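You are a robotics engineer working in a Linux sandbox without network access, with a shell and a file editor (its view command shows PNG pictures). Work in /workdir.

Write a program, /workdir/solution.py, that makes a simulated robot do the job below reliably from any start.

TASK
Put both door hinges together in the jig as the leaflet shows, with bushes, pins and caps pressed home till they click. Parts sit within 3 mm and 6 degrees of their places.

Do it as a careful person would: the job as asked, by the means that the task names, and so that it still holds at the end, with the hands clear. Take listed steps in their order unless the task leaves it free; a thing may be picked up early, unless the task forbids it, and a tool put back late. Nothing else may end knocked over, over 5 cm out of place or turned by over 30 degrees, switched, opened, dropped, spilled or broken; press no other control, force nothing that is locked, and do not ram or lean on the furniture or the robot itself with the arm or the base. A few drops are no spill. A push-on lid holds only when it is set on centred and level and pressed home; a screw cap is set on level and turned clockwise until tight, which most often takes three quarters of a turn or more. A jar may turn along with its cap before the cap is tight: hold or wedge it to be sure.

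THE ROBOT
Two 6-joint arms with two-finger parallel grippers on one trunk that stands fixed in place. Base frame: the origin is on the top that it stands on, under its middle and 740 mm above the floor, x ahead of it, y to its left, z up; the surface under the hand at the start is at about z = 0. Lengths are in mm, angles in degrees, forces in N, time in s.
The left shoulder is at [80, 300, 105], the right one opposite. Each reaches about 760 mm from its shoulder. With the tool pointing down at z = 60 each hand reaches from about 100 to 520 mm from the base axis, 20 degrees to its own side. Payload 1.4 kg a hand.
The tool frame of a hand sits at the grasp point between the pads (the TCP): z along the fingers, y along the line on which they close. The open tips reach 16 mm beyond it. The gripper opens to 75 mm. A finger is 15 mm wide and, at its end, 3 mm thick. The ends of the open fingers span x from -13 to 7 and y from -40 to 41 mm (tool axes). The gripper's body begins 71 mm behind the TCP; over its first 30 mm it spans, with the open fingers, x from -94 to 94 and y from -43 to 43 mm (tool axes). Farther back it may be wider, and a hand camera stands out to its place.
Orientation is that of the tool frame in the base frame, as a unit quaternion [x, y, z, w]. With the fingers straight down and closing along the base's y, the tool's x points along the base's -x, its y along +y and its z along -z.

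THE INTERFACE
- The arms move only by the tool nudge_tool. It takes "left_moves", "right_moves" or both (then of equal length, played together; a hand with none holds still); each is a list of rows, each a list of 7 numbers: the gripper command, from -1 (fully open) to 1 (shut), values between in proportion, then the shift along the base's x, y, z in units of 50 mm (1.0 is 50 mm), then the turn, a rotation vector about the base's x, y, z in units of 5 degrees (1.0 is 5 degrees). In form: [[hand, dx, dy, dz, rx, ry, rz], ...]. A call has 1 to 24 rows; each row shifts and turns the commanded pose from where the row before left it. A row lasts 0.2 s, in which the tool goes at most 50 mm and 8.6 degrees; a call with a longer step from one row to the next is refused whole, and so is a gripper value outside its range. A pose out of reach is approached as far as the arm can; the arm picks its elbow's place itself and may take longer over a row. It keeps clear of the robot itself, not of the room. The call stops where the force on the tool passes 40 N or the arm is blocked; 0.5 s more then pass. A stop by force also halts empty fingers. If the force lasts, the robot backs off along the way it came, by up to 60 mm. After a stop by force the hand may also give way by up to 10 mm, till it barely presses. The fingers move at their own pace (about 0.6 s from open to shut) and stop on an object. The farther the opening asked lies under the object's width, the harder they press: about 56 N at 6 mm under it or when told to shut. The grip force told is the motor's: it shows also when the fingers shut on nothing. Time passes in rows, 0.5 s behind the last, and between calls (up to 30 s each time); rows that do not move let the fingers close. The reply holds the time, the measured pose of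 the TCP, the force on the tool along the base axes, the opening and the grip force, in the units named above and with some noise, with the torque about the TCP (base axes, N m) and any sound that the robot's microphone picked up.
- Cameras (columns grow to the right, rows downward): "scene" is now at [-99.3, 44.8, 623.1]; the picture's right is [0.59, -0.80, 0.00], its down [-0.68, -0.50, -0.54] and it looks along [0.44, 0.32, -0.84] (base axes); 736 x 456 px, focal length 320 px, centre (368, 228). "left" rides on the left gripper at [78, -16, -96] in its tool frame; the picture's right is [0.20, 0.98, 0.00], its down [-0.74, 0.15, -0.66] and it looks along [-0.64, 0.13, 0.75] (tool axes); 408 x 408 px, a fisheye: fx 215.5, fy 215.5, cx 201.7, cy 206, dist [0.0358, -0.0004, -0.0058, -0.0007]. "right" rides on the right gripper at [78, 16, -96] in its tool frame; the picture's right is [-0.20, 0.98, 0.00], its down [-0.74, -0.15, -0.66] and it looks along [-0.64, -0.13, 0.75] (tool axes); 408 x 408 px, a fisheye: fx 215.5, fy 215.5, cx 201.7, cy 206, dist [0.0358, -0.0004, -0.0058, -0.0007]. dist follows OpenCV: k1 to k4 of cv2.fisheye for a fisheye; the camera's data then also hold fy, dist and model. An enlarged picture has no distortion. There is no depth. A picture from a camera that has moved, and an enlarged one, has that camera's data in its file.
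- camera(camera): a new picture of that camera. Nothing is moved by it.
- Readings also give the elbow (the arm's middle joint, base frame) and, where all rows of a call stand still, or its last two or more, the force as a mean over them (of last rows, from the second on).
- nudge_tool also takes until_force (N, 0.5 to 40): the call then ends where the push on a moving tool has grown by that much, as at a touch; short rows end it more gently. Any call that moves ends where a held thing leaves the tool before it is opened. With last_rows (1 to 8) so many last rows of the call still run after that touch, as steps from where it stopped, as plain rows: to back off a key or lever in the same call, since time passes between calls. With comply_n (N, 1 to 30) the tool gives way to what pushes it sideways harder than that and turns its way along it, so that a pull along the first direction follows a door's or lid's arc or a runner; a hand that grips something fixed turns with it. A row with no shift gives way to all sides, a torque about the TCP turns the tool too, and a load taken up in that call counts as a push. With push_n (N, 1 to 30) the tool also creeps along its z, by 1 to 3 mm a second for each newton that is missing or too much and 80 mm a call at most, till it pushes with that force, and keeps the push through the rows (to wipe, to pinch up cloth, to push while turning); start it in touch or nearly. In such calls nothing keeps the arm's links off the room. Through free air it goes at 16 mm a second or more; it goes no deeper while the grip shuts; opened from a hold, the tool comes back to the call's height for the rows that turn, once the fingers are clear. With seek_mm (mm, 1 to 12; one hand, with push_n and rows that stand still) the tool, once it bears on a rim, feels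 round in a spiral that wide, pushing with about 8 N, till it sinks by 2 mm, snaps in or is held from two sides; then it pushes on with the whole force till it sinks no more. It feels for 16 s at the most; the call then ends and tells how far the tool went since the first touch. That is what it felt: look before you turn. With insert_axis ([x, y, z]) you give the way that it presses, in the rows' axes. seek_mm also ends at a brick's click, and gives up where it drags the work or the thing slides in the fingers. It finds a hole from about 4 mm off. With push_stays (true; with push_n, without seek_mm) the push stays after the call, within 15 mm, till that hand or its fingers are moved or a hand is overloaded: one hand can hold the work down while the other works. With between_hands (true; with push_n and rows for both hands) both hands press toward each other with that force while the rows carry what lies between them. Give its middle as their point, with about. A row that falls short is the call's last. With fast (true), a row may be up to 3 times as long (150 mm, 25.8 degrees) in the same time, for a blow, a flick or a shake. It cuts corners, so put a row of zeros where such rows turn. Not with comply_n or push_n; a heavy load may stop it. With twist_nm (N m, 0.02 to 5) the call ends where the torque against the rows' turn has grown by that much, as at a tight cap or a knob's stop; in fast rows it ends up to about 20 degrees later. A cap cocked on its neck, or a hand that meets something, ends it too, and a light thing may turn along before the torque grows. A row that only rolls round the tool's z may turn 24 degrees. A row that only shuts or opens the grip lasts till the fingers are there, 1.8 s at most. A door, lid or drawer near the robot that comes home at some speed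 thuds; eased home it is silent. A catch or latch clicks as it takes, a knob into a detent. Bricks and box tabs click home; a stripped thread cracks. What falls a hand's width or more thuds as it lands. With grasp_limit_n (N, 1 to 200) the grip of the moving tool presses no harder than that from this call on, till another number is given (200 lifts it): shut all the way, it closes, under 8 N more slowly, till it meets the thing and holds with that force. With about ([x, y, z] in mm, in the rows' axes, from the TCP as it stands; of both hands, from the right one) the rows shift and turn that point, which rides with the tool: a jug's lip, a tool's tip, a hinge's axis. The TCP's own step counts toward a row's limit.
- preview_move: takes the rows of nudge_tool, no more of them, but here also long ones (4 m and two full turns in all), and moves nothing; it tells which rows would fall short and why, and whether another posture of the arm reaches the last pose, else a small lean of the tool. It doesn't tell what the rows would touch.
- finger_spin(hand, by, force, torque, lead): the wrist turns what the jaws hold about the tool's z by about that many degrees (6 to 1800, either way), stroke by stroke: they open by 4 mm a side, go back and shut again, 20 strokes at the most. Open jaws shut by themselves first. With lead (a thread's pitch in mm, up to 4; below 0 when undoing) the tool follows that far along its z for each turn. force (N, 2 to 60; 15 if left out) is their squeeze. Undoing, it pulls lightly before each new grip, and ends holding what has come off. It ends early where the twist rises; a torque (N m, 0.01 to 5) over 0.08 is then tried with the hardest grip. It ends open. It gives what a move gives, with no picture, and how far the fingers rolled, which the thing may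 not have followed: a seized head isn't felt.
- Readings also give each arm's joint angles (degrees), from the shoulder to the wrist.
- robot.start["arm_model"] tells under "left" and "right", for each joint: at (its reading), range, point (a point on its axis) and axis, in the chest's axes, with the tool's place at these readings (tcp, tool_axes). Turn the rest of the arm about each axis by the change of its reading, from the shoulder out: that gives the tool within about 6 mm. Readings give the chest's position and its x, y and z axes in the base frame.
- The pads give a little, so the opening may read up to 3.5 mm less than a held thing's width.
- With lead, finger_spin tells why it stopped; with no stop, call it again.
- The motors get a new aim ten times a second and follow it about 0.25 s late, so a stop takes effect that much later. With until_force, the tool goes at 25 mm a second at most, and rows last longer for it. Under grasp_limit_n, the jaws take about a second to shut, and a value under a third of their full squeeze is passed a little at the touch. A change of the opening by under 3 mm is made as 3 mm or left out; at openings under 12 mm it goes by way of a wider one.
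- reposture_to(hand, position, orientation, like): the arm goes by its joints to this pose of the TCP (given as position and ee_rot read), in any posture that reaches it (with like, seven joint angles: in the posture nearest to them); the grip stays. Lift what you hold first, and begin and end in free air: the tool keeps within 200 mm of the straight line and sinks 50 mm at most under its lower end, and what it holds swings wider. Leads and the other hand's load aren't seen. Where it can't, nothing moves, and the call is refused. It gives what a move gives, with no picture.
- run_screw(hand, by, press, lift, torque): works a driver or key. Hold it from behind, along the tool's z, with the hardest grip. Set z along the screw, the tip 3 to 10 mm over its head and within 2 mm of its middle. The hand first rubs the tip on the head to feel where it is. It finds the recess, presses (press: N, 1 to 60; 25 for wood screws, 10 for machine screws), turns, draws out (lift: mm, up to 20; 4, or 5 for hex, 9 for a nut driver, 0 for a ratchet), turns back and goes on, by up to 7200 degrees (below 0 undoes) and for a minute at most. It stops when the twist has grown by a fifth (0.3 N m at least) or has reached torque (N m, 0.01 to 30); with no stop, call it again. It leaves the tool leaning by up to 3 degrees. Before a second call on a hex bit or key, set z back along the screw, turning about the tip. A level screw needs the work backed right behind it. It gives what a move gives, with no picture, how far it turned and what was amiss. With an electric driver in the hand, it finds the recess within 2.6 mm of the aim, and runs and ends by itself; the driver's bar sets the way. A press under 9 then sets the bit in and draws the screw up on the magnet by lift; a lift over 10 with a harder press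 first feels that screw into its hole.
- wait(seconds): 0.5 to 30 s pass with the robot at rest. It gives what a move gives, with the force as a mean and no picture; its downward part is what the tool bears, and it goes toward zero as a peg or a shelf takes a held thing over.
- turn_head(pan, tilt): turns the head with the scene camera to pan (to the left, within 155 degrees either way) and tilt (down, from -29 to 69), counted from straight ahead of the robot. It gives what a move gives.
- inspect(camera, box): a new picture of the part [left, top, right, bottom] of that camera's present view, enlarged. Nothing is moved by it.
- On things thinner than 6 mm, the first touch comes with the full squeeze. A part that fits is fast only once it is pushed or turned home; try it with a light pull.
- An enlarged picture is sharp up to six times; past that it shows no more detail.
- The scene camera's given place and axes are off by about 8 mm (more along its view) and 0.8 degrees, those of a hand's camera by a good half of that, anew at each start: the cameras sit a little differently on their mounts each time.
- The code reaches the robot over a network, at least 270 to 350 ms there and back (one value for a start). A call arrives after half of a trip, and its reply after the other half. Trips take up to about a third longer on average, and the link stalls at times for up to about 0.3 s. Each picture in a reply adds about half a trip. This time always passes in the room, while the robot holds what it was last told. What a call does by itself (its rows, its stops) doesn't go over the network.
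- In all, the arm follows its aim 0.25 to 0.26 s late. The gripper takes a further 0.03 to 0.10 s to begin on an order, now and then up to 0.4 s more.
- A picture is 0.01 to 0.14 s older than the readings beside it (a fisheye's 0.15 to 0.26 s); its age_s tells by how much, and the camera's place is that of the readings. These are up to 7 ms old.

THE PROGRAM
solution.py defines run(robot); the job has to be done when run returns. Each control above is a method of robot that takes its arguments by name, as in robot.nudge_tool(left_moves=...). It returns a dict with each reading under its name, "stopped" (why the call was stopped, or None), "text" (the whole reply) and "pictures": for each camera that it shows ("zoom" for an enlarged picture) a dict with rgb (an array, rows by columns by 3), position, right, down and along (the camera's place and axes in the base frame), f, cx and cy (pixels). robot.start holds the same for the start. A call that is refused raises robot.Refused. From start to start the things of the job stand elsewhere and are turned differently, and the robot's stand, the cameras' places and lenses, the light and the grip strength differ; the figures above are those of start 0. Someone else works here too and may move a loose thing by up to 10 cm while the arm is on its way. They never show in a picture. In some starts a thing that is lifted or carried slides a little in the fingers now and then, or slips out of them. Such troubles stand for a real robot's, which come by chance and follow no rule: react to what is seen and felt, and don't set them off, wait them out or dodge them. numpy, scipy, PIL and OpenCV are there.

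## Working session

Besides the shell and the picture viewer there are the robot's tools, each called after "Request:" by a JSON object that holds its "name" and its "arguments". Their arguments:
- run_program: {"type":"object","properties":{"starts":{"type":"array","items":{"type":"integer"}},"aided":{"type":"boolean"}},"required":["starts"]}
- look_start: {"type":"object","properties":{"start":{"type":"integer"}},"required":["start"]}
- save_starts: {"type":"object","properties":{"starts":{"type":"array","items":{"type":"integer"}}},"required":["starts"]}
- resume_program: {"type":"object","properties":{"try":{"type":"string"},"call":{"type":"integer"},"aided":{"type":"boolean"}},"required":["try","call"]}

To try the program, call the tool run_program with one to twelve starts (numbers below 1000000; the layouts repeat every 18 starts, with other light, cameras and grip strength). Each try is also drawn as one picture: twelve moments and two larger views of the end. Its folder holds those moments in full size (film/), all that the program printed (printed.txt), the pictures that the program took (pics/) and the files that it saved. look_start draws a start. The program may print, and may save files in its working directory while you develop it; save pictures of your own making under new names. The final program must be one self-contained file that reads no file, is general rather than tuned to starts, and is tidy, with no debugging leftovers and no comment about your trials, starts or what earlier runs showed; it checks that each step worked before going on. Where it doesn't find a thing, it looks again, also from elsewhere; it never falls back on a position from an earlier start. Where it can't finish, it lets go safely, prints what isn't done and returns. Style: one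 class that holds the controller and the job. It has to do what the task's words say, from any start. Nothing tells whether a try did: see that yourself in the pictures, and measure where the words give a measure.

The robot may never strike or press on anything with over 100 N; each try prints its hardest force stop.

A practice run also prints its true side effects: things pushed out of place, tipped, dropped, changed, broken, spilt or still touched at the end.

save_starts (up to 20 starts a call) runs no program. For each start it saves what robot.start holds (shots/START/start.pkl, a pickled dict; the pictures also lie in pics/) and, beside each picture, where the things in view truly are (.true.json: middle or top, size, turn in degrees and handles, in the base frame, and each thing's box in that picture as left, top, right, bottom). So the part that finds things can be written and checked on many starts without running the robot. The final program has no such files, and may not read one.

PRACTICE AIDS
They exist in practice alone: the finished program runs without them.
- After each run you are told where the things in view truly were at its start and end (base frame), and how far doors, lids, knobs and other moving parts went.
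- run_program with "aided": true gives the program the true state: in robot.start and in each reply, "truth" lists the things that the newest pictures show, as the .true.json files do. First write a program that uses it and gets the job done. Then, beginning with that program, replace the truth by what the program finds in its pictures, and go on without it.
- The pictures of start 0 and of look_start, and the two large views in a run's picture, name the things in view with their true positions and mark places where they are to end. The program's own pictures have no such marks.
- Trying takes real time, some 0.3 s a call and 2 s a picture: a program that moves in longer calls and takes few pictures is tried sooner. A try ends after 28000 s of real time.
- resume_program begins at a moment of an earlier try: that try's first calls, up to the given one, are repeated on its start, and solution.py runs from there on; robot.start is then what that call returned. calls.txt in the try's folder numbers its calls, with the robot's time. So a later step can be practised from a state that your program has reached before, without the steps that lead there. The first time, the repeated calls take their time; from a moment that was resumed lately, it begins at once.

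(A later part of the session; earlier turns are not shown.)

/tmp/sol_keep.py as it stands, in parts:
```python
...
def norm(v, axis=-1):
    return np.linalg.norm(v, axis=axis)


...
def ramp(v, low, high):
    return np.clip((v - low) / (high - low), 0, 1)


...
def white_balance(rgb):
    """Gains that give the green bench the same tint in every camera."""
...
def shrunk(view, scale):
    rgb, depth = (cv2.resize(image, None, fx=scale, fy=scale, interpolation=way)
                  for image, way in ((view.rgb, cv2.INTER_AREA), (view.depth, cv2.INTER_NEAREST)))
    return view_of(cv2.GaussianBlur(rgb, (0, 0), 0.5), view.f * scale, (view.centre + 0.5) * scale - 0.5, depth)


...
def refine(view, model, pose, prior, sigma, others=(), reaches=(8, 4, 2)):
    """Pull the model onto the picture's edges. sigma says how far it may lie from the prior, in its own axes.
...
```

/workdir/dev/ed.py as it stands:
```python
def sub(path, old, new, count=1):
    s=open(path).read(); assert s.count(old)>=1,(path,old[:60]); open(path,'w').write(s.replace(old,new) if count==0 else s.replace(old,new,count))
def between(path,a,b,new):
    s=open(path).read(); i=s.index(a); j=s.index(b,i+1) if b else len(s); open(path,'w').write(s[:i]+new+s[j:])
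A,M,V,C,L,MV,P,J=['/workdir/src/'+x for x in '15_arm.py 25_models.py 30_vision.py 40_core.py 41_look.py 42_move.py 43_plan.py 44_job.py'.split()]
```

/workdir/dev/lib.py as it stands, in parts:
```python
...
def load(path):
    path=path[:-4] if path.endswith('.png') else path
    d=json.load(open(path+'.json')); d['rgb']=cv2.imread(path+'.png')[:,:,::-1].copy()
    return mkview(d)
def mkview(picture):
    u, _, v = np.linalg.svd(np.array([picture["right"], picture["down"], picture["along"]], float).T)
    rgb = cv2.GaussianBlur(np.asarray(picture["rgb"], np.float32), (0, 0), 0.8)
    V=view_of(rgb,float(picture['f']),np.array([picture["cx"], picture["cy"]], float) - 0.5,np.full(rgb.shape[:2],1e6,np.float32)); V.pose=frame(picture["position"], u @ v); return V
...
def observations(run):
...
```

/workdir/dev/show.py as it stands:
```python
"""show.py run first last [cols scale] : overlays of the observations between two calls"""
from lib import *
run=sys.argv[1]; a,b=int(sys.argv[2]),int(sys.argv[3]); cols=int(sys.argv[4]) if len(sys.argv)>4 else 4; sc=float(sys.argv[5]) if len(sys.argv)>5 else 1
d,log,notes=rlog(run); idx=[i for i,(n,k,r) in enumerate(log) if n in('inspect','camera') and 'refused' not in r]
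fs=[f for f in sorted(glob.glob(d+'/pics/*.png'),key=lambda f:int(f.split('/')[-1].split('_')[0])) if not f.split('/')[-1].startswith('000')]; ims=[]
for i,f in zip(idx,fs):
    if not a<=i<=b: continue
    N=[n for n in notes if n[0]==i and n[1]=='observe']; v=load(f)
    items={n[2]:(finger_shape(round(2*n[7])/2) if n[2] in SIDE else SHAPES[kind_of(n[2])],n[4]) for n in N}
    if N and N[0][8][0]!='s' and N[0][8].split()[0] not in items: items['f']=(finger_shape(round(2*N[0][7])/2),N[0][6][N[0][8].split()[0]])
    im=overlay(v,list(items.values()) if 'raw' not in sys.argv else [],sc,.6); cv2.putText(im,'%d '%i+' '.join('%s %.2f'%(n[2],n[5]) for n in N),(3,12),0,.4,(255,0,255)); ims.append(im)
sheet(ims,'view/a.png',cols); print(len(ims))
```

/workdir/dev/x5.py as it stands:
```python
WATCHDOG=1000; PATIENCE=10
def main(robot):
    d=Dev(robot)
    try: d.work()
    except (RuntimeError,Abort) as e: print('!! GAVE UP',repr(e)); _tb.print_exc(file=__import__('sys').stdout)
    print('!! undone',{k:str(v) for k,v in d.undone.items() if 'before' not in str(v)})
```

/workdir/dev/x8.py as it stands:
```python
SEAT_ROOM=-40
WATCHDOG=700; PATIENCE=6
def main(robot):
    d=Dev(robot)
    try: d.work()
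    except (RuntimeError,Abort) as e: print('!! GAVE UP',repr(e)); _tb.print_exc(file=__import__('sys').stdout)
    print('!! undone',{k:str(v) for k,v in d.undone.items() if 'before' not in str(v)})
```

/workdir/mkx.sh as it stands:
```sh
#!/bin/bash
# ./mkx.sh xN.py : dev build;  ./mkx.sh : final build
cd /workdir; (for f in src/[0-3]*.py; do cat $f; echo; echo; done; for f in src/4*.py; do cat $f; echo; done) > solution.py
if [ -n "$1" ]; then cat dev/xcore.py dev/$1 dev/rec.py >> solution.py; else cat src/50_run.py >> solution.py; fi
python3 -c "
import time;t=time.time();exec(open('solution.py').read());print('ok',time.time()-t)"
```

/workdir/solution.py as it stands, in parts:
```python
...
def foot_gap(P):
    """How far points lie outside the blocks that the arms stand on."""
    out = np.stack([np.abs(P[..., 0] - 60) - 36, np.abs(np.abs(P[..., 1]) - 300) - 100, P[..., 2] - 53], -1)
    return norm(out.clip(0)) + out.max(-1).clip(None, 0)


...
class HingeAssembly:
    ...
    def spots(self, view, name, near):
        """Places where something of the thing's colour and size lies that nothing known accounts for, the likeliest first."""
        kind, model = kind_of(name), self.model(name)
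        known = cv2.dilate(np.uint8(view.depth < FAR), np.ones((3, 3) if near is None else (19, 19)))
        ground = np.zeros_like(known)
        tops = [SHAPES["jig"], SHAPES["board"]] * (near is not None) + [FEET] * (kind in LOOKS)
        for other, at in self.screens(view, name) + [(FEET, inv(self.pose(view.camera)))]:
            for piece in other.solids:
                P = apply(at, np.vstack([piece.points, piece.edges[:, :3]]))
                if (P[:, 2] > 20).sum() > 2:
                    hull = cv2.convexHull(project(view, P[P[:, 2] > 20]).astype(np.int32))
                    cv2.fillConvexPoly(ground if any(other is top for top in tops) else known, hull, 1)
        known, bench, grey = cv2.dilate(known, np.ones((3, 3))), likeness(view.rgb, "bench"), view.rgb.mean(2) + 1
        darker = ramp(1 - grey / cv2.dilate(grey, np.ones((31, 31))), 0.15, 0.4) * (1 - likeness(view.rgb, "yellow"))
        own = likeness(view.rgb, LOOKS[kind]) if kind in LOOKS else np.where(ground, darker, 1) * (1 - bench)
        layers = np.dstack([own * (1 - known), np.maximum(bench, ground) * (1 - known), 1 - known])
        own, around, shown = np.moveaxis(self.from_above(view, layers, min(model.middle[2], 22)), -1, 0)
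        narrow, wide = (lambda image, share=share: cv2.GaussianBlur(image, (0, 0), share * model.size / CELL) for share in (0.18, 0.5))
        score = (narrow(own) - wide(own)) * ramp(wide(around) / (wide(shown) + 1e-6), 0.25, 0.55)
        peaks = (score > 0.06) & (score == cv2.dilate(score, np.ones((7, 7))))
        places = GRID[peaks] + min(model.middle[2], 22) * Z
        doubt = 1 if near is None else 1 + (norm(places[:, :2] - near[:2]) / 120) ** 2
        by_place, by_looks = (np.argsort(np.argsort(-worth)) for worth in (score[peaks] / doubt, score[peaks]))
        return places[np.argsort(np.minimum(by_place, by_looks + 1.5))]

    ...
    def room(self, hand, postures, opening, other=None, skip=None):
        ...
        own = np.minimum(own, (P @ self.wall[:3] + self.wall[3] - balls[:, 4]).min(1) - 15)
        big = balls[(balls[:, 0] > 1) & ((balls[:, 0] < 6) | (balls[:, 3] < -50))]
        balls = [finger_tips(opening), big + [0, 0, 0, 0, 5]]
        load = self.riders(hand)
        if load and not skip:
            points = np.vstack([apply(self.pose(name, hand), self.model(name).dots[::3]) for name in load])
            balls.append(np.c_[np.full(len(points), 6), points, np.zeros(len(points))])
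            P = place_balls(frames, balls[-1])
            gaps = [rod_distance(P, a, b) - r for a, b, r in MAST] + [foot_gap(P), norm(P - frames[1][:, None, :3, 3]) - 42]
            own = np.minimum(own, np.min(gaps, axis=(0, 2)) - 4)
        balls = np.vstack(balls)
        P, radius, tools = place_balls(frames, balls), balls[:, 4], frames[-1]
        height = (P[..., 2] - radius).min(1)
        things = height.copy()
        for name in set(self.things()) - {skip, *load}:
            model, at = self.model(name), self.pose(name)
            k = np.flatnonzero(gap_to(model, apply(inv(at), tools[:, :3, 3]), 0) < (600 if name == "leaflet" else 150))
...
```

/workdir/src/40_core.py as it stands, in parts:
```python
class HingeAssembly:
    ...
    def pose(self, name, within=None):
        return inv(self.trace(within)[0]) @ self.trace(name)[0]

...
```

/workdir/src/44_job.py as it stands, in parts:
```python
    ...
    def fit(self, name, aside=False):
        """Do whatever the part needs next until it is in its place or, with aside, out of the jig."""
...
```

View /workdir/view/a.png

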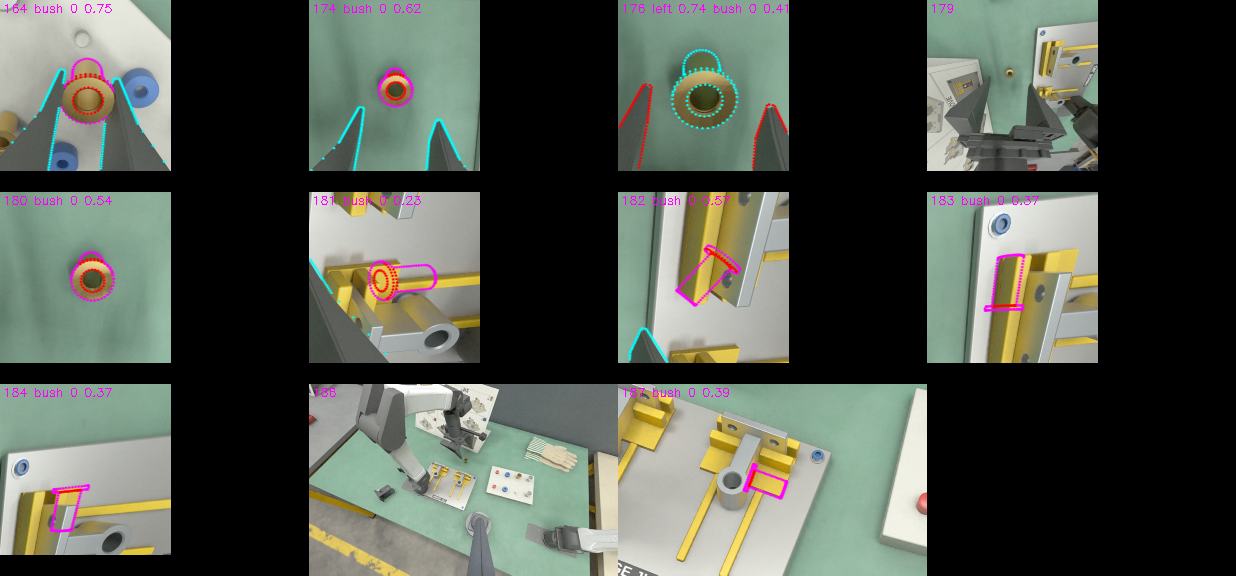

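```bash
cd /workdir; cat src/30_vision.py; cat dev/replay.py; python3 dev/show.py 033_start48 176 180 3 1.05 raw >/dev/null 2>&1
```

```text
# -------------------------------------------------------------------- vision
FAR, CELL = 1e5, 5.0
GRID = np.stack(np.meshgrid(np.arange(-450, 800, CELL), np.arange(-950, 950, CELL), 0, indexing="ij"), -1)[:, :, 0]
GLOBE = unit(np.random.default_rng(0).normal(size=(80, 3)))


def ramp(v, low, high):
    return np.clip((v - low) / (high - low), 0, 1)


def likeness(rgb, look):
    """How much each pixel looks like the material, from 0 to 1."""
    r, g, b = np.moveaxis(np.asarray(rgb, np.float32), -1, 0)
    top = np.maximum(np.maximum(r, g), b) + 6
    if look in ("yellow", "brass"):
        low = 0.25 if look == "yellow" else 0.12
        return ramp((np.minimum(r, 1.25 * g) - b) / top, low, 2 * low) * ramp((r - g) / top, -0.25, -0.1)
    if look == "blue":
        return ramp((b - r) / top, 0.2, 0.4) * ramp((b - g) / top, 0.05, 0.15)
    if look == "red":
        return ramp((r - np.maximum(g, b)) / top, 0.2, 0.4)
    if look == "bench":
        return ramp((g - r) / top, 0.1, 0.22) * ramp((g - b) / top, -0.02, 0.04)
    if look == "paper":
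        return ramp(r, 70, 100) * ramp((r - g) / top, -0.15, -0.05)
    if look == "dark":
        return (1 - ramp(top, 130, 190)) * (1 - ramp(top - np.minimum(np.minimum(r, g), b), 24, 40))
    return np.ones_like(r)


COLOURED = ("yellow", "brass", "blue", "red", "paper")


def white_balance(rgb):
    """Gains that give the green bench the same tint in every camera."""
    r, g, b = np.float32(rgb).reshape(-1, 3).T
    bench = (g > 1.1 * r) & (g > 0.97 * b) & (g > 40)
    if bench.mean() < 0.02:
        return np.ones(3, np.float32)
    return np.float32([0.68 / np.median(r[bench] / g[bench]), 1, 0.87 / np.median(b[bench] / g[bench])])


def view_of(rgb, f, centre, depth):
    """A picture ready for measuring. depth tells how far away the robot is where it shows."""
    return SimpleNamespace(rgb=rgb, tone=16 * np.sqrt(rgb), f=f, centre=centre, depth=depth, maps={})


def whole_view(view):
    """The same lens with a far wider picture in which nothing is hidden."""
    return SimpleNamespace(rgb=np.broadcast_to(0, (9000, 9000, 3)), depth=np.broadcast_to(FAR, (9000, 9000)), f=view.f, centre=view.centre + 4000)


def shrunk(view, scale):
    rgb, depth = (cv2.resize(image, None, fx=scale, fy=scale, interpolation=way)
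                  for image, way in ((view.rgb, cv2.INTER_AREA), (view.depth, cv2.INTER_NEAREST)))
    return view_of(cv2.GaussianBlur(rgb, (0, 0), 0.5), view.f * scale, (view.centre + 0.5) * scale - 0.5, depth)


def project(view, P):
    return view.centre + view.f * P[..., :2] / np.maximum(P[..., 2:], 1.0)


def outline(view, model, pose, others=()):
    """The model's edge points that the camera sees, with the picture's normals there.

    pose is the model's frame in the camera's; others are (model, pose) pairs that may hide it."""
    eye = inv(pose)[:3, 3]
    ray = unit(eye - model.P)
    a, b = (ray * model.A).sum(1), (ray * model.B).sum(1)
    border = (a * b < 0) & ~model.inner
    uv = project(view, apply(pose, model.P))
    keep = (border | (model.sharp & (np.maximum(a, b) > 0.08))) & (apply(pose, model.P)[:, 2] > 20)
    keep &= (uv > 3).all(1) & (uv < np.array(view.rgb.shape[1::-1]) - 4).all(1)
    i = np.flatnonzero(keep)
    i = i[view.depth[uv[i, 1].astype(int), uv[i, 0].astype(int)] > apply(pose, model.P[i])[:, 2]]
    i = i[~crossed(model.solids, model.P[i], eye - model.P[i], -0.15)]
    for other, at in others:
        to_other = inv(at) @ pose
        P = apply(to_other, model.P[i])
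        i = i[~crossed(other.solids, P, inv(at)[:3, 3] - P, 0.8)]
    P, T, A, B, ray, border = model.P[i], model.T[i], model.A[i], model.B[i], ray[i], border[i]
    out = unit(np.cross(T, ray))
    out *= np.where((out * (A + B)).sum(1) < 0, -1, 1)[:, None]
    bulge = np.where(border[:, None], out, unit(A + B))
    P = P + model.radius[i, None] * (bulge - (A + B) / (1 + (A * B).sum(1))[:, None])
    uv = project(view, apply(pose, P))
    along = unit(project(view, apply(pose, P + 0.1 * T)) - uv)
    normal = along[:, ::-1] * [1, -1]
    normal *= np.sign(((project(view, apply(pose, P + 0.1 * out)) - uv) * normal).sum(1) + 1e-12)[:, None]
    look = model.look[i]
    alone = np.zeros(len(i), bool)
    for name in set(look) & set(COLOURED):
        k = np.flatnonzero((look == name) & ~model.hole[i])
        Q = model.P[i[k]] + 0.6 * out[k]
        alone[k] = ~crossed([s for s in model.solids if s.look == name], Q + 60 * ray[k], -260 * ray[k], 0)
    weight = np.where(alone, 1.0, np.where(border, 0.8, np.where(model.inner[i], 0.35, 0.55)))
    return SimpleNamespace(P=P, uv=uv, normal=normal, look=look, alone=alone, hole=model.hole[i], weight=weight)


def edge_peaks(view, line, reach, count=3):
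    """For each outline point, the strongest steps of colour along its normal: offsets in pixels and strengths."""
    steps = np.arange(-reach - 3, reach + 3.1, 0.5)
    at = line.uv[:, None] + steps[:, None] * line.normal[:, None]
    tone = 0
    for k in (-1.5, 0, 1.5):
        q = (at + k * line.normal[:, None, ::-1] * [1, -1]).astype(np.float32)
        tone = tone + cv2.remap(view.tone, q[..., 0], q[..., 1], cv2.INTER_LINEAR, borderMode=cv2.BORDER_REPLICATE) / 3
    slope = norm(tone[:, 2:] - tone[:, :-2])
    left, mid, right = slope[:, 3:-5], slope[:, 4:-4], slope[:, 5:-3]
    strength = np.where((mid >= left) & (mid > right), mid.clip(1.0) - 1.0, 0)
    strength = strength / (strength + 8)
    for name in set(line.look):
        k = (line.look == name) & ~line.hole
        like = likeness((tone[k] / 16) ** 2, name)
        inside, outside = like[:, :-10], like[:, 10:]
        if name in COLOURED:
            inside = inside * np.where(line.alone[k, None], (inside - outside).clip(0) ** 0.5, outside)
        strength[k] *= 0.03 + 0.97 * inside
    offset = steps[5:-5] + 0.25 * (left - right) / np.minimum(left - 2 * mid + right, -1e-6) * (strength > 0)
    best = np.argsort(-strength, axis=1)[:, :count]
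    return np.take_along_axis(offset, best, 1), np.take_along_axis(strength, best, 1)


def refine(view, model, pose, prior, sigma, others=(), reaches=(8, 4, 2)):
    """Pull the model onto the picture's edges. sigma says how far it may lie from the prior, in its own axes.

    Returns the pose, the share of the outline found, and the information that the picture gave."""
    inverse = np.diag(1 / np.asarray(sigma, float) ** 2) if np.ndim(sigma) == 1 else np.linalg.inv(sigma)
    found, support, information = 0.0, 0.0, np.zeros((6, 6))
    for reach in reaches:
        line = outline(view, model, pose, others)
        if len(line.P) < 8:
            return SimpleNamespace(pose=pose, found=0.0, support=0.0, information=np.zeros((6, 6)), count=0)
        offset, strength = edge_peaks(view, line, reach)
        trust = line.weight * min(1.0, 60 / len(line.P)) ** 0.5
        for spread in np.linspace(0.7, 0.3, 4) * reach:
            C = apply(pose, line.P)
            miss = offset - ((project(view, C) - line.uv) * line.normal).sum(1)[:, None]
            vote = strength * np.exp(-0.5 * (miss / spread) ** 2)
            error = (vote * miss).sum(1) / (vote.sum(1) + 1e-9)
            w = trust * vote.max(1) / max(0.35, 0.3 * spread) ** 2
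            g = np.c_[line.normal, -(line.normal * C[:, :2]).sum(1) / C[:, 2]] * (view.f / C[:, 2:]) @ pose[:3, :3]
            J = np.c_[g, np.radians(np.cross(line.P, g))]
            information = (J.T * w) @ J
            pull = inverse @ twist(inv(prior) @ pose)
            pose = pose @ screw(np.linalg.solve(information + inverse, J.T @ (w * error) - pull))
        hit = (np.minimum(strength / 0.3, 1) * np.exp(-0.5 * (miss / 0.8) ** 2)).max(1)
        found = (hit @ line.weight) / line.weight.sum()
        support = (hit * strength.max(1) ** 0.5) @ line.weight
    return SimpleNamespace(pose=pose, found=found, support=support, information=information, count=len(line.P))


def edge_maps(view, look):
    """Half-size maps of edge strength for eight directions."""
    if look not in view.maps:
        image = 120 * likeness(view.rgb, look)[..., None] if look in COLOURED else view.tone
        image = cv2.resize(image, None, fx=0.5, fy=0.5, interpolation=cv2.INTER_AREA)
        gx, gy = (np.atleast_3d(cv2.Sobel(image, -1, *d)) / 8 for d in ((1, 0), (0, 1)))
        size = [norm(gx * np.cos(a) + gy * np.sin(a)) for a in np.arange(8) * np.pi / 8]
        maps = [(size[k] - size[k - 4]) / (size[k] + 5) for k in range(8)]
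        view.maps[look] = [cv2.GaussianBlur(np.maximum(m, 0.4 * m).astype(np.float32), (0, 0), 1.3) for m in maps]
    return view.maps[look]


def slide(view, model, pose, reach, others=()):
    """Shift the model across the picture, by up to reach mm, to where its outline fits best."""
    line = outline(view, model, pose, others)
    if len(line.P) < 8:
        return 0.0, pose
    depth = apply(pose, line.P)[:, 2].mean()
    n = int(np.clip(reach * view.f / depth / 2, 2, 110))
    use = np.flatnonzero(line.alone | ((line.weight > 0.4) & ~np.isin(line.look, COLOURED)))
    use = use[::len(use) // 200 + 1]
    looks = np.where(line.alone, line.look, "any")[use]
    maps = {look: [np.pad(m, n + 2) for m in edge_maps(view, look)] for look in set(looks)}
    turn = np.round(np.arctan2(line.normal[:, 1], line.normal[:, 0]) * 8 / np.pi).astype(int) % 8
    total = np.zeros((2 * n + 1, 2 * n + 1), np.float32)
    for (u, v), k, look in zip(np.round(line.uv[use] / 2 - 0.25).astype(int) + 2, turn[use], looks):
        total += maps[look][k][v:v + 2 * n + 1, u:u + 2 * n + 1]
    grid = np.arange(-n, n + 1) / n
    total *= 1 - 0.15 * (grid[:, None] ** 2 + grid ** 2)
    v, u = np.unravel_index(total.argmax(), total.shape)
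    return total[v, u] / (len(use) + 20), shifted(pose, np.array([u - n, v - n, 0]) * 2 * depth / view.f)


def locate(view, model, prior, spread, others):
    """Find the model near the prior: slide it from a number of guesses, then refine the best of them."""
    ray = inv(prior)[:3, 3] - model.middle
    across = np.eye(3) - np.outer(unit(ray), unit(ray))
    reach = 2.5 * np.sqrt(0.8 + np.diag(across @ spread[:3, :3] @ across).max())
    pixels, turn = reach * view.f / norm(ray), min(np.sqrt(np.diag(spread)[3:].max()), 20)
    rng = np.random.default_rng(0)
    guesses = []
    for k in range(int(np.clip(pixels / 5, 1, 10) + turn)):
        pose = prior @ screw((k > 0) * rng.multivariate_normal(np.zeros(6), spread))
        was, now = apply(prior, model.middle), apply(pose, model.middle)
        guesses.append(slide(view, model, shifted(pose, was * now[2] / was[2] - now), reach, others))
    guesses.sort(key=lambda guess: -guess[0])
    starts = [prior] + [pose for _, pose in guesses[:1 + 2 * (pixels > 20) + int(turn / 2)]]
    fits = [refine(view, model, pose, prior, spread, others) for pose in starts]
    inverse = np.linalg.inv(spread)

    def merit(fit):
        d = twist(inv(prior) @ fit.pose)
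        return fit.support * np.exp(-0.006 * d @ inverse @ d)

    best = max(fits, key=merit)
    return refine(view, model, best.pose, prior, spread, others, reaches=(3, 2))


def search(view, camera, model, poses, reach, others=(), lean=1.0):
    """The best fit of the model among poses in the base frame, each of which may be off by the reach and tilted by lean."""
    eye, distance = camera[:3, 3], norm(apply(poses[0], model.middle) - camera[:3, 3])
    small = shrunk(view, min(1.0, 130 * distance / model.size / view.f))
    guesses = []
    for pose in poses:
        score, moved = slide(small, model, inv(camera) @ pose, reach, others)
        was, ray = apply(pose, model.middle), apply(camera @ moved, model.middle) - eye
        guesses.append((score, shifted(pose, eye + ray * (was[2] - eye[2]) / ray[2] - was)))
    guesses.sort(key=lambda guess: -guess[0])
    fits = []
    for _, pose in guesses[:5 + min(len(poses) // 30, 25)]:
        A = carry(inv(pose) @ frame(apply(pose, model.middle)))
        spread = A @ np.diag(np.array([reach, reach, 0.015 * distance + (lean - 1) / 2, lean, lean, 10]) ** 2) @ A.T
        prior = inv(camera) @ pose
        fit = refine(small, model, prior, prior, spread, others, (6, 4, 2))
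        fits.append(refine(view, model, fit.pose, prior, spread, others, (5, 3, 2)))
    return max(fits, key=lambda fit: fit.support * fit.found)
"""state(run, call): the controller as it was when that call had returned and the next was about to be made (or at the end), with today's code."""
from lib import *
import io,contextlib,os
for _f in ['']: exec(compile('\n'.join(open(f).read() for f in sorted(glob.glob('/workdir/src/4*.py'))),'job','exec'))
class Stop(BaseException): pass
class Fake:
    class Refused(Exception): pass
    def __init__(s,run,upto):
        s.d,s.rec,_=rlog(run); s.upto=upto; s.log=[0]
        s.fs=[f for f in sorted(glob.glob(s.d+'/pics/*.png'),key=lambda f:int(f.split('/')[-1].split('_')[0])) if not f.split('/')[-1].startswith('000')]
        s.fs=dict(zip([i for i,x in enumerate(s.rec) if x[0]=='inspect' and 'refused' not in x[2]],s.fs))
        s.start=dict(s.rec[0][2]); s.start['pictures']={c:{**p,'rgb':cv2.imread(s.d+'/pics/000_%s.png'%c)[:,:,::-1]} for c,p in s.start['pictures'].items()}
    def note(s,*a): pass
    def __getattr__(s,name):
        def call(**k):
            i=len(s.log)
            if i>s.upto or i>=len(s.rec): raise Stop()
            n,kk,r=s.rec[i]; assert n==name,(i,n,name); s.log.append(0)
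            if 'refused' in r: raise s.Refused(r['refused'])
            if n=='inspect': r={**r,'pictures':{'zoom':{**r['pictures']['zoom'],'rgb':cv2.imread(s.fs[i])[:,:,::-1]}}}
            return r
        return call
def state(run,upto):
    cache='/tmp/state_%s_%d.pkl'%(run,upto); r=Fake(run,upto)
    if not os.path.exists(cache):
        ns={'__name__':'old'}; exec(compile(open(r.d+'/solution.py').read(),'old','exec'),ns); d=ns['Dev'](r)
        with contextlib.redirect_stdout(io.StringIO()):
            try: d.work()
            except (Stop,ns['Abort'],RuntimeError): pass
            except AssertionError as e: print('DIVERGED',e,file=sys.stderr)
        pickle.dump({k:v for k,v in vars(d).items() if k!='robot'},open(cache,'wb'))
    c=HingeAssembly(r); fresh={h:vars(a) for h,a in c.arms.items()}; vars(c).update(pickle.load(open(cache,'rb')))
    for h,a in c.arms.items():
        for k,v in fresh[h].items(): vars(a).setdefault(k,v)
    r.upto=10**6; r.log=[0]*(upto+1)
    return c
def saved(run,call):
    """the state that the run noted last at or before that call"""
    import zlib
    r=Fake(run,10**6); k,_,blob=[n for n in rlog(run)[2] if n[1]=='state' and n[0]<=call][-1]
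    c=HingeAssembly(r); fresh={h:vars(a) for h,a in c.arms.items()}; vars(c).update(pickle.loads(zlib.decompress(blob))); c.bench=np.float32(c.bench)/255
    for h,a in c.arms.items():
        for key,v in fresh[h].items(): vars(a).setdefault(key,v)
    for h in SIDE:
        for kind,sg in ERRORS.items():
            if f'{h} {kind}' not in c.nodes: c.declare(f'{h} {kind}',None,np.zeros(6),sg)
    r.log=[0]*(k+1); return c
```

View /workdir/view/a.png

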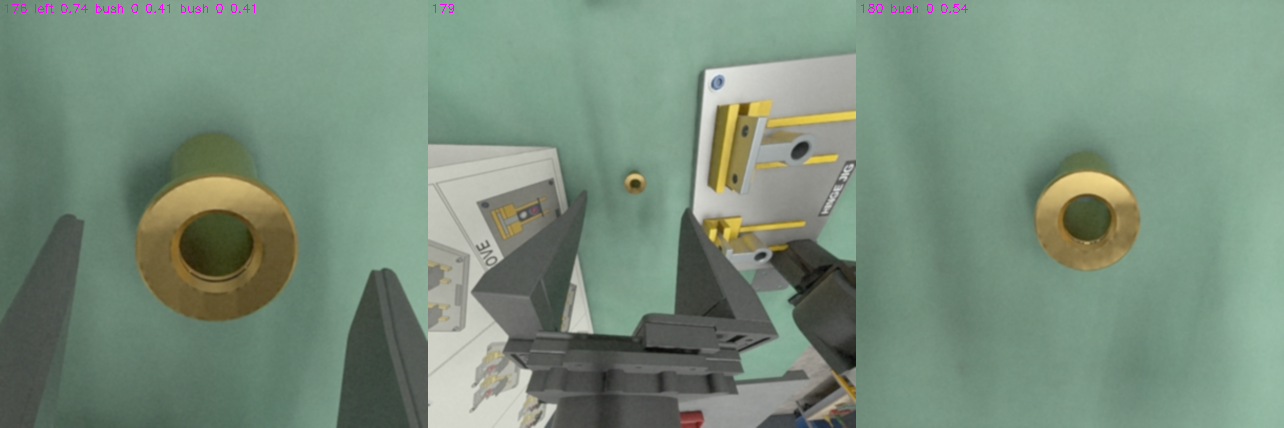

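```bash
cd /workdir; cat dev/show.py; cat dev/lib.py; cat dev/rec.py; ls dev
```

```text
"""show.py run first last [cols scale] : overlays of the observations between two calls"""
from lib import *
run=sys.argv[1]; a,b=int(sys.argv[2]),int(sys.argv[3]); cols=int(sys.argv[4]) if len(sys.argv)>4 else 4; sc=float(sys.argv[5]) if len(sys.argv)>5 else 1
d,log,notes=rlog(run); idx=[i for i,(n,k,r) in enumerate(log) if n in('inspect','camera') and 'refused' not in r]
fs=[f for f in sorted(glob.glob(d+'/pics/*.png'),key=lambda f:int(f.split('/')[-1].split('_')[0])) if not f.split('/')[-1].startswith('000')]; ims=[]
for i,f in zip(idx,fs):
    if not a<=i<=b: continue
    N=[n for n in notes if n[0]==i and n[1]=='observe']; v=load(f)
    items={n[2]:(finger_shape(round(2*n[7])/2) if n[2] in SIDE else SHAPES[kind_of(n[2])],n[4]) for n in N}
    if N and N[0][8][0]!='s' and N[0][8].split()[0] not in items: items['f']=(finger_shape(round(2*N[0][7])/2),N[0][6][N[0][8].split()[0]])
    im=overlay(v,list(items.values()) if 'raw' not in sys.argv else [],sc,.6); cv2.putText(im,'%d '%i+' '.join('%s %.2f'%(n[2],n[5]) for n in N),(3,12),0,.4,(255,0,255)); ims.append(im)
sheet(ims,'view/a.png',cols); print(len(ims))
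import glob,json,sys,pickle,time
for _f in sorted(glob.glob('/workdir/src/[0-3]*.py')): exec(compile(open(_f).read(),_f,'exec'))
np.set_printoptions(precision=2,suppress=True,linewidth=170)
def load(path):
    path=path[:-4] if path.endswith('.png') else path
    d=json.load(open(path+'.json')); d['rgb']=cv2.imread(path+'.png')[:,:,::-1].copy()
    return mkview(d)
def mkview(picture):
    u, _, v = np.linalg.svd(np.array([picture["right"], picture["down"], picture["along"]], float).T)
    rgb = cv2.GaussianBlur(np.asarray(picture["rgb"], np.float32), (0, 0), 0.8)
    V=view_of(rgb,float(picture['f']),np.array([picture["cx"], picture["cy"]], float) - 0.5,np.full(rgb.shape[:2],1e6,np.float32)); V.pose=frame(picture["position"], u @ v); return V
def zooms(run): return sorted(glob.glob(f'/workdir/runs/{run}_*/pics/*zoom.png'))
def overlay(view,items,sc=1,gamma=.7):
    im=cv2.resize((255*(view.rgb[:,:,::-1]/255.)**gamma).astype(np.uint8),None,fx=sc,fy=sc,interpolation=cv2.INTER_CUBIC)
    for k,(m,T) in enumerate(items):
        l=outline(view,m,T,[x for j,x in enumerate(items) if j!=k])
        for (u,v),a in zip((l.uv+.5)*sc-.5,l.alone):
            cv2.circle(im,(int(u*16),int(v*16)),10,[(255,0,255) if a else (0,0,255),(255,255,0),(0,255,0),(0,255,255),(255,128,0)][k%5],-1,cv2.LINE_AA,4)
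    return im
def sheet(ims,out,cols=4):
    H=max(i.shape[0] for i in ims);W=max(i.shape[1] for i in ims)
    M=np.zeros(((len(ims)+cols-1)//cols*H,cols*W,3),np.uint8)
    for k,i in enumerate(ims): M[k//cols*H:k//cols*H+i.shape[0],k%cols*W:k%cols*W+i.shape[1]]=i
    cv2.imwrite('/workdir/'+out,M)
def shapefit(views,make,par,free,poses,rounds=(4,3,3,2,2),others=None,sig=(30,30,30,10,10,10),priors=None,shared=False,each=False):
    """joint fit of shape numbers and poses; model derivative by nearest outline point"""
    from scipy.spatial import cKDTree
    par=dict(par); poses=list(poses); others=others or [()]*len(views); priors=priors or list(poses)
    for reach in rounds:
        nf=len(free); Js=[];rs=[]
        for n,(v,o) in enumerate(zip(views,others)):
            if each: m=make(par,n); ms=[make({**par,k:par[k]+.05},n) for k in free]
            elif n==0: m=make(par); ms=[make({**par,k:par[k]+.05}) for k in free]
            poses[n]=refine(v,m,poses[n],priors[n],sig,o,(reach,)).pose if not shared else poses[n]
            T=poses[n]; l=outline(v,m,T,o); off,st=edge_peaks(v,l,reach); vote=st*np.exp(-.5*(off/(.45*reach))**2)
            e=(vote*off).sum(1)/(vote.sum(1)+1e-9); w=np.sqrt(vote.max(1)*l.weight)
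            J=np.zeros((len(e),nf+6*len(views)))
            for j,mm in enumerate(ms):
                l2=outline(v,mm,T,o); d,i=cKDTree(np.c_[l2.P,l2.normal*3]).query(np.c_[l.P,l.normal*3])
                J[:,j]=np.where(d<.4,((l2.uv[i]-l.uv)*l.normal).sum(1)/.05,0)
            C=apply(T,l.P); g=np.c_[l.normal,-(l.normal*C[:,:2]).sum(1)/C[:,2]]*(v.f/C[:,2:])@T[:3,:3]
            k=0 if shared else n
            J[:,nf+6*k:nf+6*k+6]=np.c_[g,np.radians(np.cross(l.P,g))]
            Js.append(J*w[:,None]);rs.append(e*w)
        J=np.vstack(Js);r=np.concatenate(rs);A=J.T@J+np.diag(np.r_[np.full(nf,1.),np.tile(1/np.array(sig,float)**2*.1,len(views))]);d=np.linalg.solve(A,J.T@r)
        for j,k in enumerate(free): par[k]+=float(np.clip(d[j],-.8,.8))
        poses=[T@screw(d[nf+6*(0 if shared else n):][:6]) for n,T in enumerate(poses)]
    sd=np.sqrt(np.diag(np.linalg.inv(A)))*.4
    print('rms %.2f'%r.std(),' '.join('%s=%.2f~%.2f'%(k,par[k],sd[j]) for j,k in enumerate(free)))
    return par,poses

def unfish(p,f=400,c=(204,150),size=408):
    K=np.array([[p['f'],0,p['cx']-.5],[0,p['fy'],p['cy']-.5],[0,0,1]]); N=np.array([[f,0,c[0]-.5],[0,f,c[1]-.5],[0,0,1]])
    m=cv2.fisheye.initUndistortRectifyMap(K,np.array(p['dist'],float),np.eye(3),N,(size,size),cv2.CV_32FC1)
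    return {**p,'rgb':cv2.remap(p['rgb'],*m,cv2.INTER_CUBIC),'f':f,'cx':c[0],'cy':c[1]}
def rlog(run):
    d=(glob.glob(f'/workdir/runs/{run}')+glob.glob(f'/workdir/runs/{run}_*'))[0]; log,notes=pickle.load(open(d+'/log.pkl','rb')); return d,log,notes
def tool_of(r,h): return frame(r[h+'_position'],Rotation.from_quat(r[h+'_ee_rot']).as_matrix())
def angles(r,h):
    q=r[h+'_joint angles']; s=SIDE[h]; return np.array([-s*q[0],q[1],q[3]-90,q[4],s*(q[5]-90),-s*q[6]])
def jac(h,q):
    F=chain(h,q); p=F[-1][:3,3]; A=[T[:3,ax] for T,(o,ax) in zip(F,LINKS)]
    return np.array([np.r_[np.cross(a,p-T[:3,3]),a] for a,T in zip(A,F)]).T
def gtorque(h,q):
    F=chain(h,q); M=[(1,(0,0,132),1.47),(2,(122,0,55),.98),(3,(60,0,0),.47),(4,(30,0,0),.4),(5,(70,0,-15),.75)]
    return np.array([sum(np.cross(apply(F[l],c)-F[j][:3,3],[0,0,-9.81*m])@(F[j][:3,:3]@LINKS[j][1]) for l,c,m in M if l>=j)/1000 for j in range(6)])
def observations(run):
    d,log,notes=rlog(run); idx=[i for i,(n,k,r) in enumerate(log) if n in('inspect','camera') and 'refused' not in r]
    fs=[f for f in sorted(glob.glob(d+'/pics/*.png'),key=lambda f:int(f.split('/')[-1].split('_')[0])) if not f.split('/')[-1].startswith('000')]
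    for i,f in zip(idx,fs):
        for n in notes:
            if n[0]==i and n[1]=='observe':
                def model(x,n=n): return finger_shape(round(2*n[7])/2) if x in SIDE else SHAPES[kind_of(x)]
                src=n[8].split()[0]
                yield SimpleNamespace(call=i,file=f,name=n[2],prior=n[3],pose=n[4],found=n[5],model=model(n[2]),cam=src,others=[(model(x),T) for x,T in n[6].items() if x!=n[2] and (x not in SIDE or x==src)])


# ---------------------------------------------------------------- DEV ONLY
import pickle as _pickle, time as _time, traceback as _tb
np.set_printoptions(precision=2, suppress=True, linewidth=200)
class Rec:
    def __init__(s, robot):
        s._r = robot; s.start = robot.start; s.Refused = robot.Refused; s.log = [('start', {}, s._strip(robot.start))]; s.notes = []
    def _strip(s, r):
        d = {k: v for k, v in r.items() if k != 'pictures'}
        d['pictures'] = {c: {k: v for k, v in p.items() if k != 'rgb'} for c, p in r.get('pictures', {}).items()}
        return d
    def __getattr__(s, name):
        f = getattr(s._r, name)
        def call(**k):
            try:
                r = f(**k)
            except s.Refused as e:
                s.log.append((name, k, {'refused': str(e)})); raise
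            s.log.append((name, k, s._strip(r))); return r
        return call
    def note(s, *a): s.notes.append((len(s.log) - 1,) + a)
    def save(s): _pickle.dump((s.log, s.notes), open('log.pkl', 'wb'))
def run(robot):
    import signal, threading, os, sys
    r = Rec(robot); limit = globals().get('WATCHDOG', 420)
    def bark(*a): raise KeyboardInterrupt('watchdog')
    def kill(): print('WATCHDOG KILL'); sys.stdout.flush(); r.save(); os._exit(1)
    t = threading.Timer(limit + 40, kill); t.daemon = True; t.start()
    try: signal.signal(signal.SIGALRM, bark); signal.alarm(limit)
    except Exception as e: print('no alarm', e)
    t0 = _time.time(); real_out = sys.stdout; sys.stdout = open('log.txt', 'w', buffering=1)
    try: main(r)
    except BaseException: print('!!', _tb.format_exc()); print(_tb.format_exc()[-600:], file=real_out)
    finally:
        try: signal.alarm(0)
        except Exception: pass
        t.cancel(); r.save(); sys.stdout.close(); sys.stdout = real_out; print(''.join(l[:160] for l in open('log.txt') if l.startswith('!!'))[-900:], end=''); print('real %.0f s, cpu %.0f s, %d calls' % (_time.time() - t0, _time.process_time(), len(r.log)))
a_aim.py
a_fric.py
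a_fric2.py
a_hand.py
a_k.py
a_kin.py
a_load.py
a_self.py
c_find.py
cal.pkl
calls.py
chain.py
ed.py
feas.py
fing.pkl
jig.pkl
layouts.pkl
layouts.py
lib.py
m_body.py
m_fing.py
m_fork.py
m_jig.py
m_jig2.py
m_leaf.py
m_small.py
meas.py
mount.py
prev.py
prevfit.py
prevfit2.py
prevfit3.py
rec.py
replay.py
show.py
simplan.py
sum.py
t.py
t1.py
t2.py
t3.py
t4.py
t5.py
t6.py
t7.py
t_find.py
t_found.py
t_pts.py
why.py
x1.py
x2.py
x3.py
x4.py
x5.py
x6.py
x7.py
x8.py
x_cal.py
xbase.py
xcore.py
xjob.py
```

```bash
cd /workdir/dev; cat > t8.py <<'EOF'
from lib import *
import lib
old=likeness
def variant(lo,g0,g1):
    def f(rgb,look):
        if look!='brass': return old(rgb,look)
        r,g,b=np.moveaxis(np.asarray(rgb,np.float32),-1,0); top=np.maximum(np.maximum(r,g),b)+6
        return ramp((np.minimum(r,1.25*g)-b)/top,*lo)*ramp((r-g)/top,g0,g1)
    return f
V={'old':old,'a':variant((.12,.24),-.4,-.25),'b':variant((0.02,.2),-.4,-.25),'c':variant((0.05,.2),-.35,-.2)}
im=cv2.GaussianBlur(np.float32(cv2.imread([o.file for o in observations('033_start48') if o.call==176][0])[:,:,::-1]),(0,0),.8)
g=white_balance(cv2.imread('/workdir/runs/033_start48/pics/000_left.png')[:,:,::-1]); print(g)
print((im*g)[152,155:255:6].round().astype(int).tolist())
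for run in ['033_start48','033_start44','032_start30','032_start21']:
    G={c:white_balance(cv2.imread('/workdir/runs/%s/pics/000_%s.png'%(run,c))[:,:,::-1]) for c in('left','right','scene')}
    rows=[]; seen=set()
    for o in observations(run):
        if not o.name.startswith('bush') or o.call in seen: continue
        seen.add(o.call)
        d=json.load(open(o.file[:-4]+'.json')); d['rgb']=cv2.imread(o.file)[:,:,::-1]*G[o.cam]; v=mkview(d)
        dist=norm(o.pose[:3,3])
        if v.f>5.5*dist: v=shrunk(v,5*dist/v.f)
        out=[]
        for k,f in V.items():
            lib.likeness=f; fit=refine(v,o.model,o.pose,o.pose,(2,2,2,2,2,.1),o.others,(4,3,2)); out.append(fit.found)
        rows.append([o.call,o.found]+out)
    rows=np.array(rows)
    if run=='033_start48':
        for r in rows[:34]: print(int(r[0]),r[1:],end=' | ')
        print()
    good=rows[rows[:,1]>.5]; print(run,len(good),'mean',good[:,1:].mean(0),'min',good[:,1:].min(0))
EOF
python3 t8.py
```

```text
[0.98 1.   1.07]
[[34, 54, 45], [30, 47, 36], [38, 54, 33], [38, 52, 28], [40, 55, 29], [44, 58, 29], [45, 59, 28], [46, 59, 29], [48, 62, 31], [47, 62, 30], [46, 61, 29], [48, 64, 33], [47, 65, 34], [50, 69, 42], [52, 74, 52], [50, 77, 66], [61, 89, 77]]
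156 [0.81 0.82 0.82 0.79 0.79] | 158 [0.79 0.8  0.8  0.79 0.79] | 164 [0.75 0.73 0.73 0.76 0.76] | 174 [0.62 0.61 0.63 0.68 0.63] | 176 [0.41 0.42 0.51 0.61 0.57] | 180 [0.54 0.53 0.55 0.62 0.59] | 181 [0.23 0.23 0.23 0.23 0.23] | 182 [0.57 0.59 0.59 0.58 0.57] | 183 [0.37 0.41 0.41 0.41 0.42] | 184 [0.37 0.35 0.35 0.34 0.34] | 187 [0.39 0.44 0.44 0.42 0.42] | 188 [0.41 0.39 0.39 0.39 0.39] | 189 [0.33 0.35 0.35 0.35 0.35] | 190 [0.4  0.41 0.41 0.41 0.4 ] | 191 [0.37 0.38 0.38 0.38 0.38] | 194 [0.4  0.36 0.36 0.35 0.36] | 195 [0.38 0.38 0.38 0.39 0.39] | 196 [0.34 0.36 0.36 0.35 0.35] | 197 [0.55 0.57 0.75 0.81 0.78] | 198 [0.34 0.34 0.34 0.33 0.33] | 201 [0.62 0.76 0.76 0.75 0.76] | 202 [0.35 0.44 0.44 0.43 0.43] | 203 [0.56 0.57 0.57 0.57 0.56] | 204 [0.51 0.62 0.62 0.6  0.61] | 205 [0.71 0.38 0.39 0.39 0.38] | 209 [0.49 0.49 0.71 0.76 0.75] | 213 [0.55 0.56 0.65 0.72 0.68] | 217 [0.55 0.58 0.84 0.83 0.84] | 218 [0.42 0.49 0.49 0.45 0.47] | 219 [0.3  0.26 0.26 0.26 0.27] | 220 [0.34 0.32 0.32 0.31 0.32] | 221 [0.65 0.51 0.51 0.55 0.54] | 226 [0.6  0.59 0.84 0.85 0.85] | 230 [0.5  0.5  0.69 0.72 0.71] | 
033_start48 29 mean [0.64 0.64 0.68 0.69 0.69] min [0.51 0.38 0.39 0.39 0.38]
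033_start44 17 mean [0.66 0.67 0.67 0.68 0.68] min [0.55 0.58 0.58 0.57 0.57]
032_start30 22 mean [0.69 0.67 0.68 0.67 0.67] min [0.5  0.46 0.46 0.44 0.44]
032_start21 15 mean [0.67 0.67 0.67 0.67 0.67] min [0.57 0.58 0.58 0.57 0.57]
```

```bash
cd /workdir; cat > /tmp/e2.py <<'EOF'
exec(open('dev/ed.py').read())
sub(V,'''    if look in ("yellow", "brass"):
        low = 0.25 if look == "yellow" else 0.12
        return ramp((np.minimum(r, 1.25 * g) - b) / top, low, 2 * low) * ramp((r - g) / top, -0.25, -0.1)
''','''    if look == "yellow":
        return ramp((np.minimum(r, 1.25 * g) - b) / top, 0.25, 0.5) * ramp((r - g) / top, -0.25, -0.1)
    if look == "brass":  # olive where it mirrors the bench
        return ramp((np.minimum(r, 1.25 * g) - b) / top, 0.04, 0.2) * ramp((r - g) / top, -0.4, -0.25)
''')
sub(L,'''        ground = np.zeros_like(known)
''','''        ground, nests = np.zeros_like(known), np.zeros_like(known)
''')
sub(L,'''                    cv2.fillConvexPoly(ground if any(other is top for top in tops) else known, hull, 1)
''','''                    cv2.fillConvexPoly(ground if any(other is top for top in tops) else known, hull, 1)
                    cv2.fillConvexPoly(nests, hull, int(piece.look == "yellow"))
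''')
sub(L,'''        layers = np.dstack([own * (1 - known),''','''        own = own * (1 - 0.75 * (kind == "bush") * cv2.dilate(nests, np.ones((5, 5))))
        layers = np.dstack([own * (1 - known),''')
EOF
python3 /tmp/e2.py; (echo "SEAT_ROOM=-40; PARTS=PARTS[:6]"; sed 's/PATIENCE=10/PATIENCE=3/; s/WATCHDOG=1000/WATCHDOG=520/' dev/x5.py; echo "
def _a(s):
    for n in PARTS[:4]: s.fit(n)
    s.lift_across(int(s.foot_room('fork 1',0)<s.foot_room('fork 0',0)))
Dev.assemble=_a; Dev.review=lambda s:None; Dev.set_down=lambda s:None; Dev.park_=Dev.park") > dev/x8.py; ./mkx.sh x8.py; sed -i 's/\[foot_gap(P), norm(P - frames\[1\]/[foot_gap(P) + 25, norm(P - frames[1]/' solution.py; grep -c "foot_gap(P) + 25" solution.py
```

```text
ok 0.6967062950134277
1
```

Request:
{"name": "run_program", "arguments": {"starts": [44,48]}}

```text
start 44: the program ran to its end; ended at 426 s after 278 calls; force stops 0; side effects: dh body0 is still touched; picture: runs/034_start44/film.png
truly, at the start (base frame, mm): body leaf middle [275.0, 7.0, 22.0], turned -96.0 degrees; forked door leaf middle [155.0, -16.0, 33.0], turned -91.0 degrees; stop roller middle [122.0, -463.0, 28.0], turned 77.0 degrees; body leaf middle [251.0, 95.0, 22.0], turned -77.0 degrees; forked door leaf middle [105.0, 102.0, 33.0], turned -110.0 degrees; stop roller middle [200.0, -481.0, 28.0], turned 77.0 degrees; hinge bush middle [111.0, -512.0, 36.0], turned 77.0 degrees; hinge pin middle [100.0, -560.0, 32.0], turned 77.0 degrees; roller cap middle [133.0, -414.0, 29.0], turned 77.0 degrees; hinge bush middle [189.0, -529.0, 36.0], turned 77.0 degrees; hinge pin middle [178.0, -578.0, 32.0], turned 77.0 degrees; roller cap middle [211.0, -432.0, 29.0], turned 77.0 degrees; leaflet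 middle [486.0, -148.0, 133.0], turned -83.0 degrees; hinge parts board middle [155.0, -496.0, 15.0], turned -103.0 degrees; work gloves middle [499.0, -662.0, 13.0], turned -98.0 degrees
truly, at the end (base frame, mm): body leaf middle [-228.0, -583.0, 120.0], turned 41.0 degrees; forked door leaf middle [155.0, -16.0, 33.0], turned -91.0 degrees; body leaf middle [-38.0, -191.0, 22.0], turned 34.0 degrees; forked door leaf middle [-201.0, -612.0, 123.0], turned 44.0 degrees; stop roller middle [200.0, -481.0, 28.0], turned 77.0 degrees; hinge bush middle [-216.0, -599.0, 117.0], turned -11.0 degrees; hinge bush middle [-27.0, -207.0, 18.0], turned -29.0 degrees; roller cap middle [211.0, -432.0, 29.0], turned 77.0 degrees; hinge parts board middle [155.0, -496.0, 15.0], turned -103.0 degrees
!! undone {'the job': "patience ('body 1', RuntimeError('the right arm has no room there'))"}
real 345 s, cpu 52 s, 279 calls

start 48: the program ran to its end; ended at 240 s after 125 calls; force stops 0; side effects: none; picture: runs/034_start48/film.png
truly, at the start (base frame, mm): body leaf middle [265.0, 413.0, 22.0], turned -80.0 degrees; forked door leaf middle [-21.0, 438.0, 33.0], turned -117.0 degrees; stop roller middle [194.0, -65.0, 28.0], turned 95.0 degrees; body leaf middle [230.0, 509.0, 22.0], turned -87.0 degrees; forked door leaf middle [137.0, 430.0, 33.0], turned -70.0 degrees; stop roller middle [274.0, -58.0, 28.0], turned 95.0 degrees; hinge bush middle [199.0, -115.0, 36.0], turned 95.0 degrees; hinge pin middle [203.0, -165.0, 32.0], turned 95.0 degrees; roller cap middle [189.0, -15.0, 29.0], turned 95.0 degrees; hinge bush middle [278.0, -107.0, 36.0], turned 95.0 degrees; hinge pin middle [283.0, -157.0, 32.0], turned 95.0 degrees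; roller cap middle [269.0, -8.0, 29.0], turned 95.0 degrees; work gloves middle [499.0, -262.0, 13.0], turned -98.0 degrees; leaflet middle [477.0, 322.0, 133.0], turned -97.0 degrees; hinge parts board middle [236.0, -86.0, 15.0], turned -85.0 degrees; pencil middle [530.0, -700.0, 4.0], turned -76.0 degrees
truly, at the end (base frame, mm): body leaf middle [160.0, 260.0, 40.0], turned -90.0 degrees; forked door leaf middle [-21.0, 438.0, 33.0], turned -117.0 degrees; stop roller middle [194.0, -65.0, 28.0], turned 95.0 degrees; body leaf middle [230.0, 509.0, 22.0], turned -87.0 degrees; forked door leaf middle [137.0, 430.0, 33.0], turned -70.0 degrees; stop roller middle [274.0, -58.0, 28.0], turned 95.0 degrees; hinge bush middle [199.0, -115.0, 36.0], turned 95.0 degrees; hinge pin middle [203.0, -165.0, 32.0], turned 95.0 degrees; roller cap middle [189.0, -15.0, 29.0], turned 95.0 degrees; hinge bush middle [278.0, -107.0, 36.0], turned 95.0 degrees; hinge pin middle [283.0, -157.0, 32.0], turned 95.0 degrees; roller cap middle [269.0, -8.0, 29.0], turned 95.0 degrees; pencil middle [530.0, -700.0, 4.0], turned -76.0 degrees
!! undone {'the job': 'patience (\'body 1\', RuntimeError("the body 1 isn\'t where it was"))'}
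real 226 s, cpu 92 s, 126 calls
```

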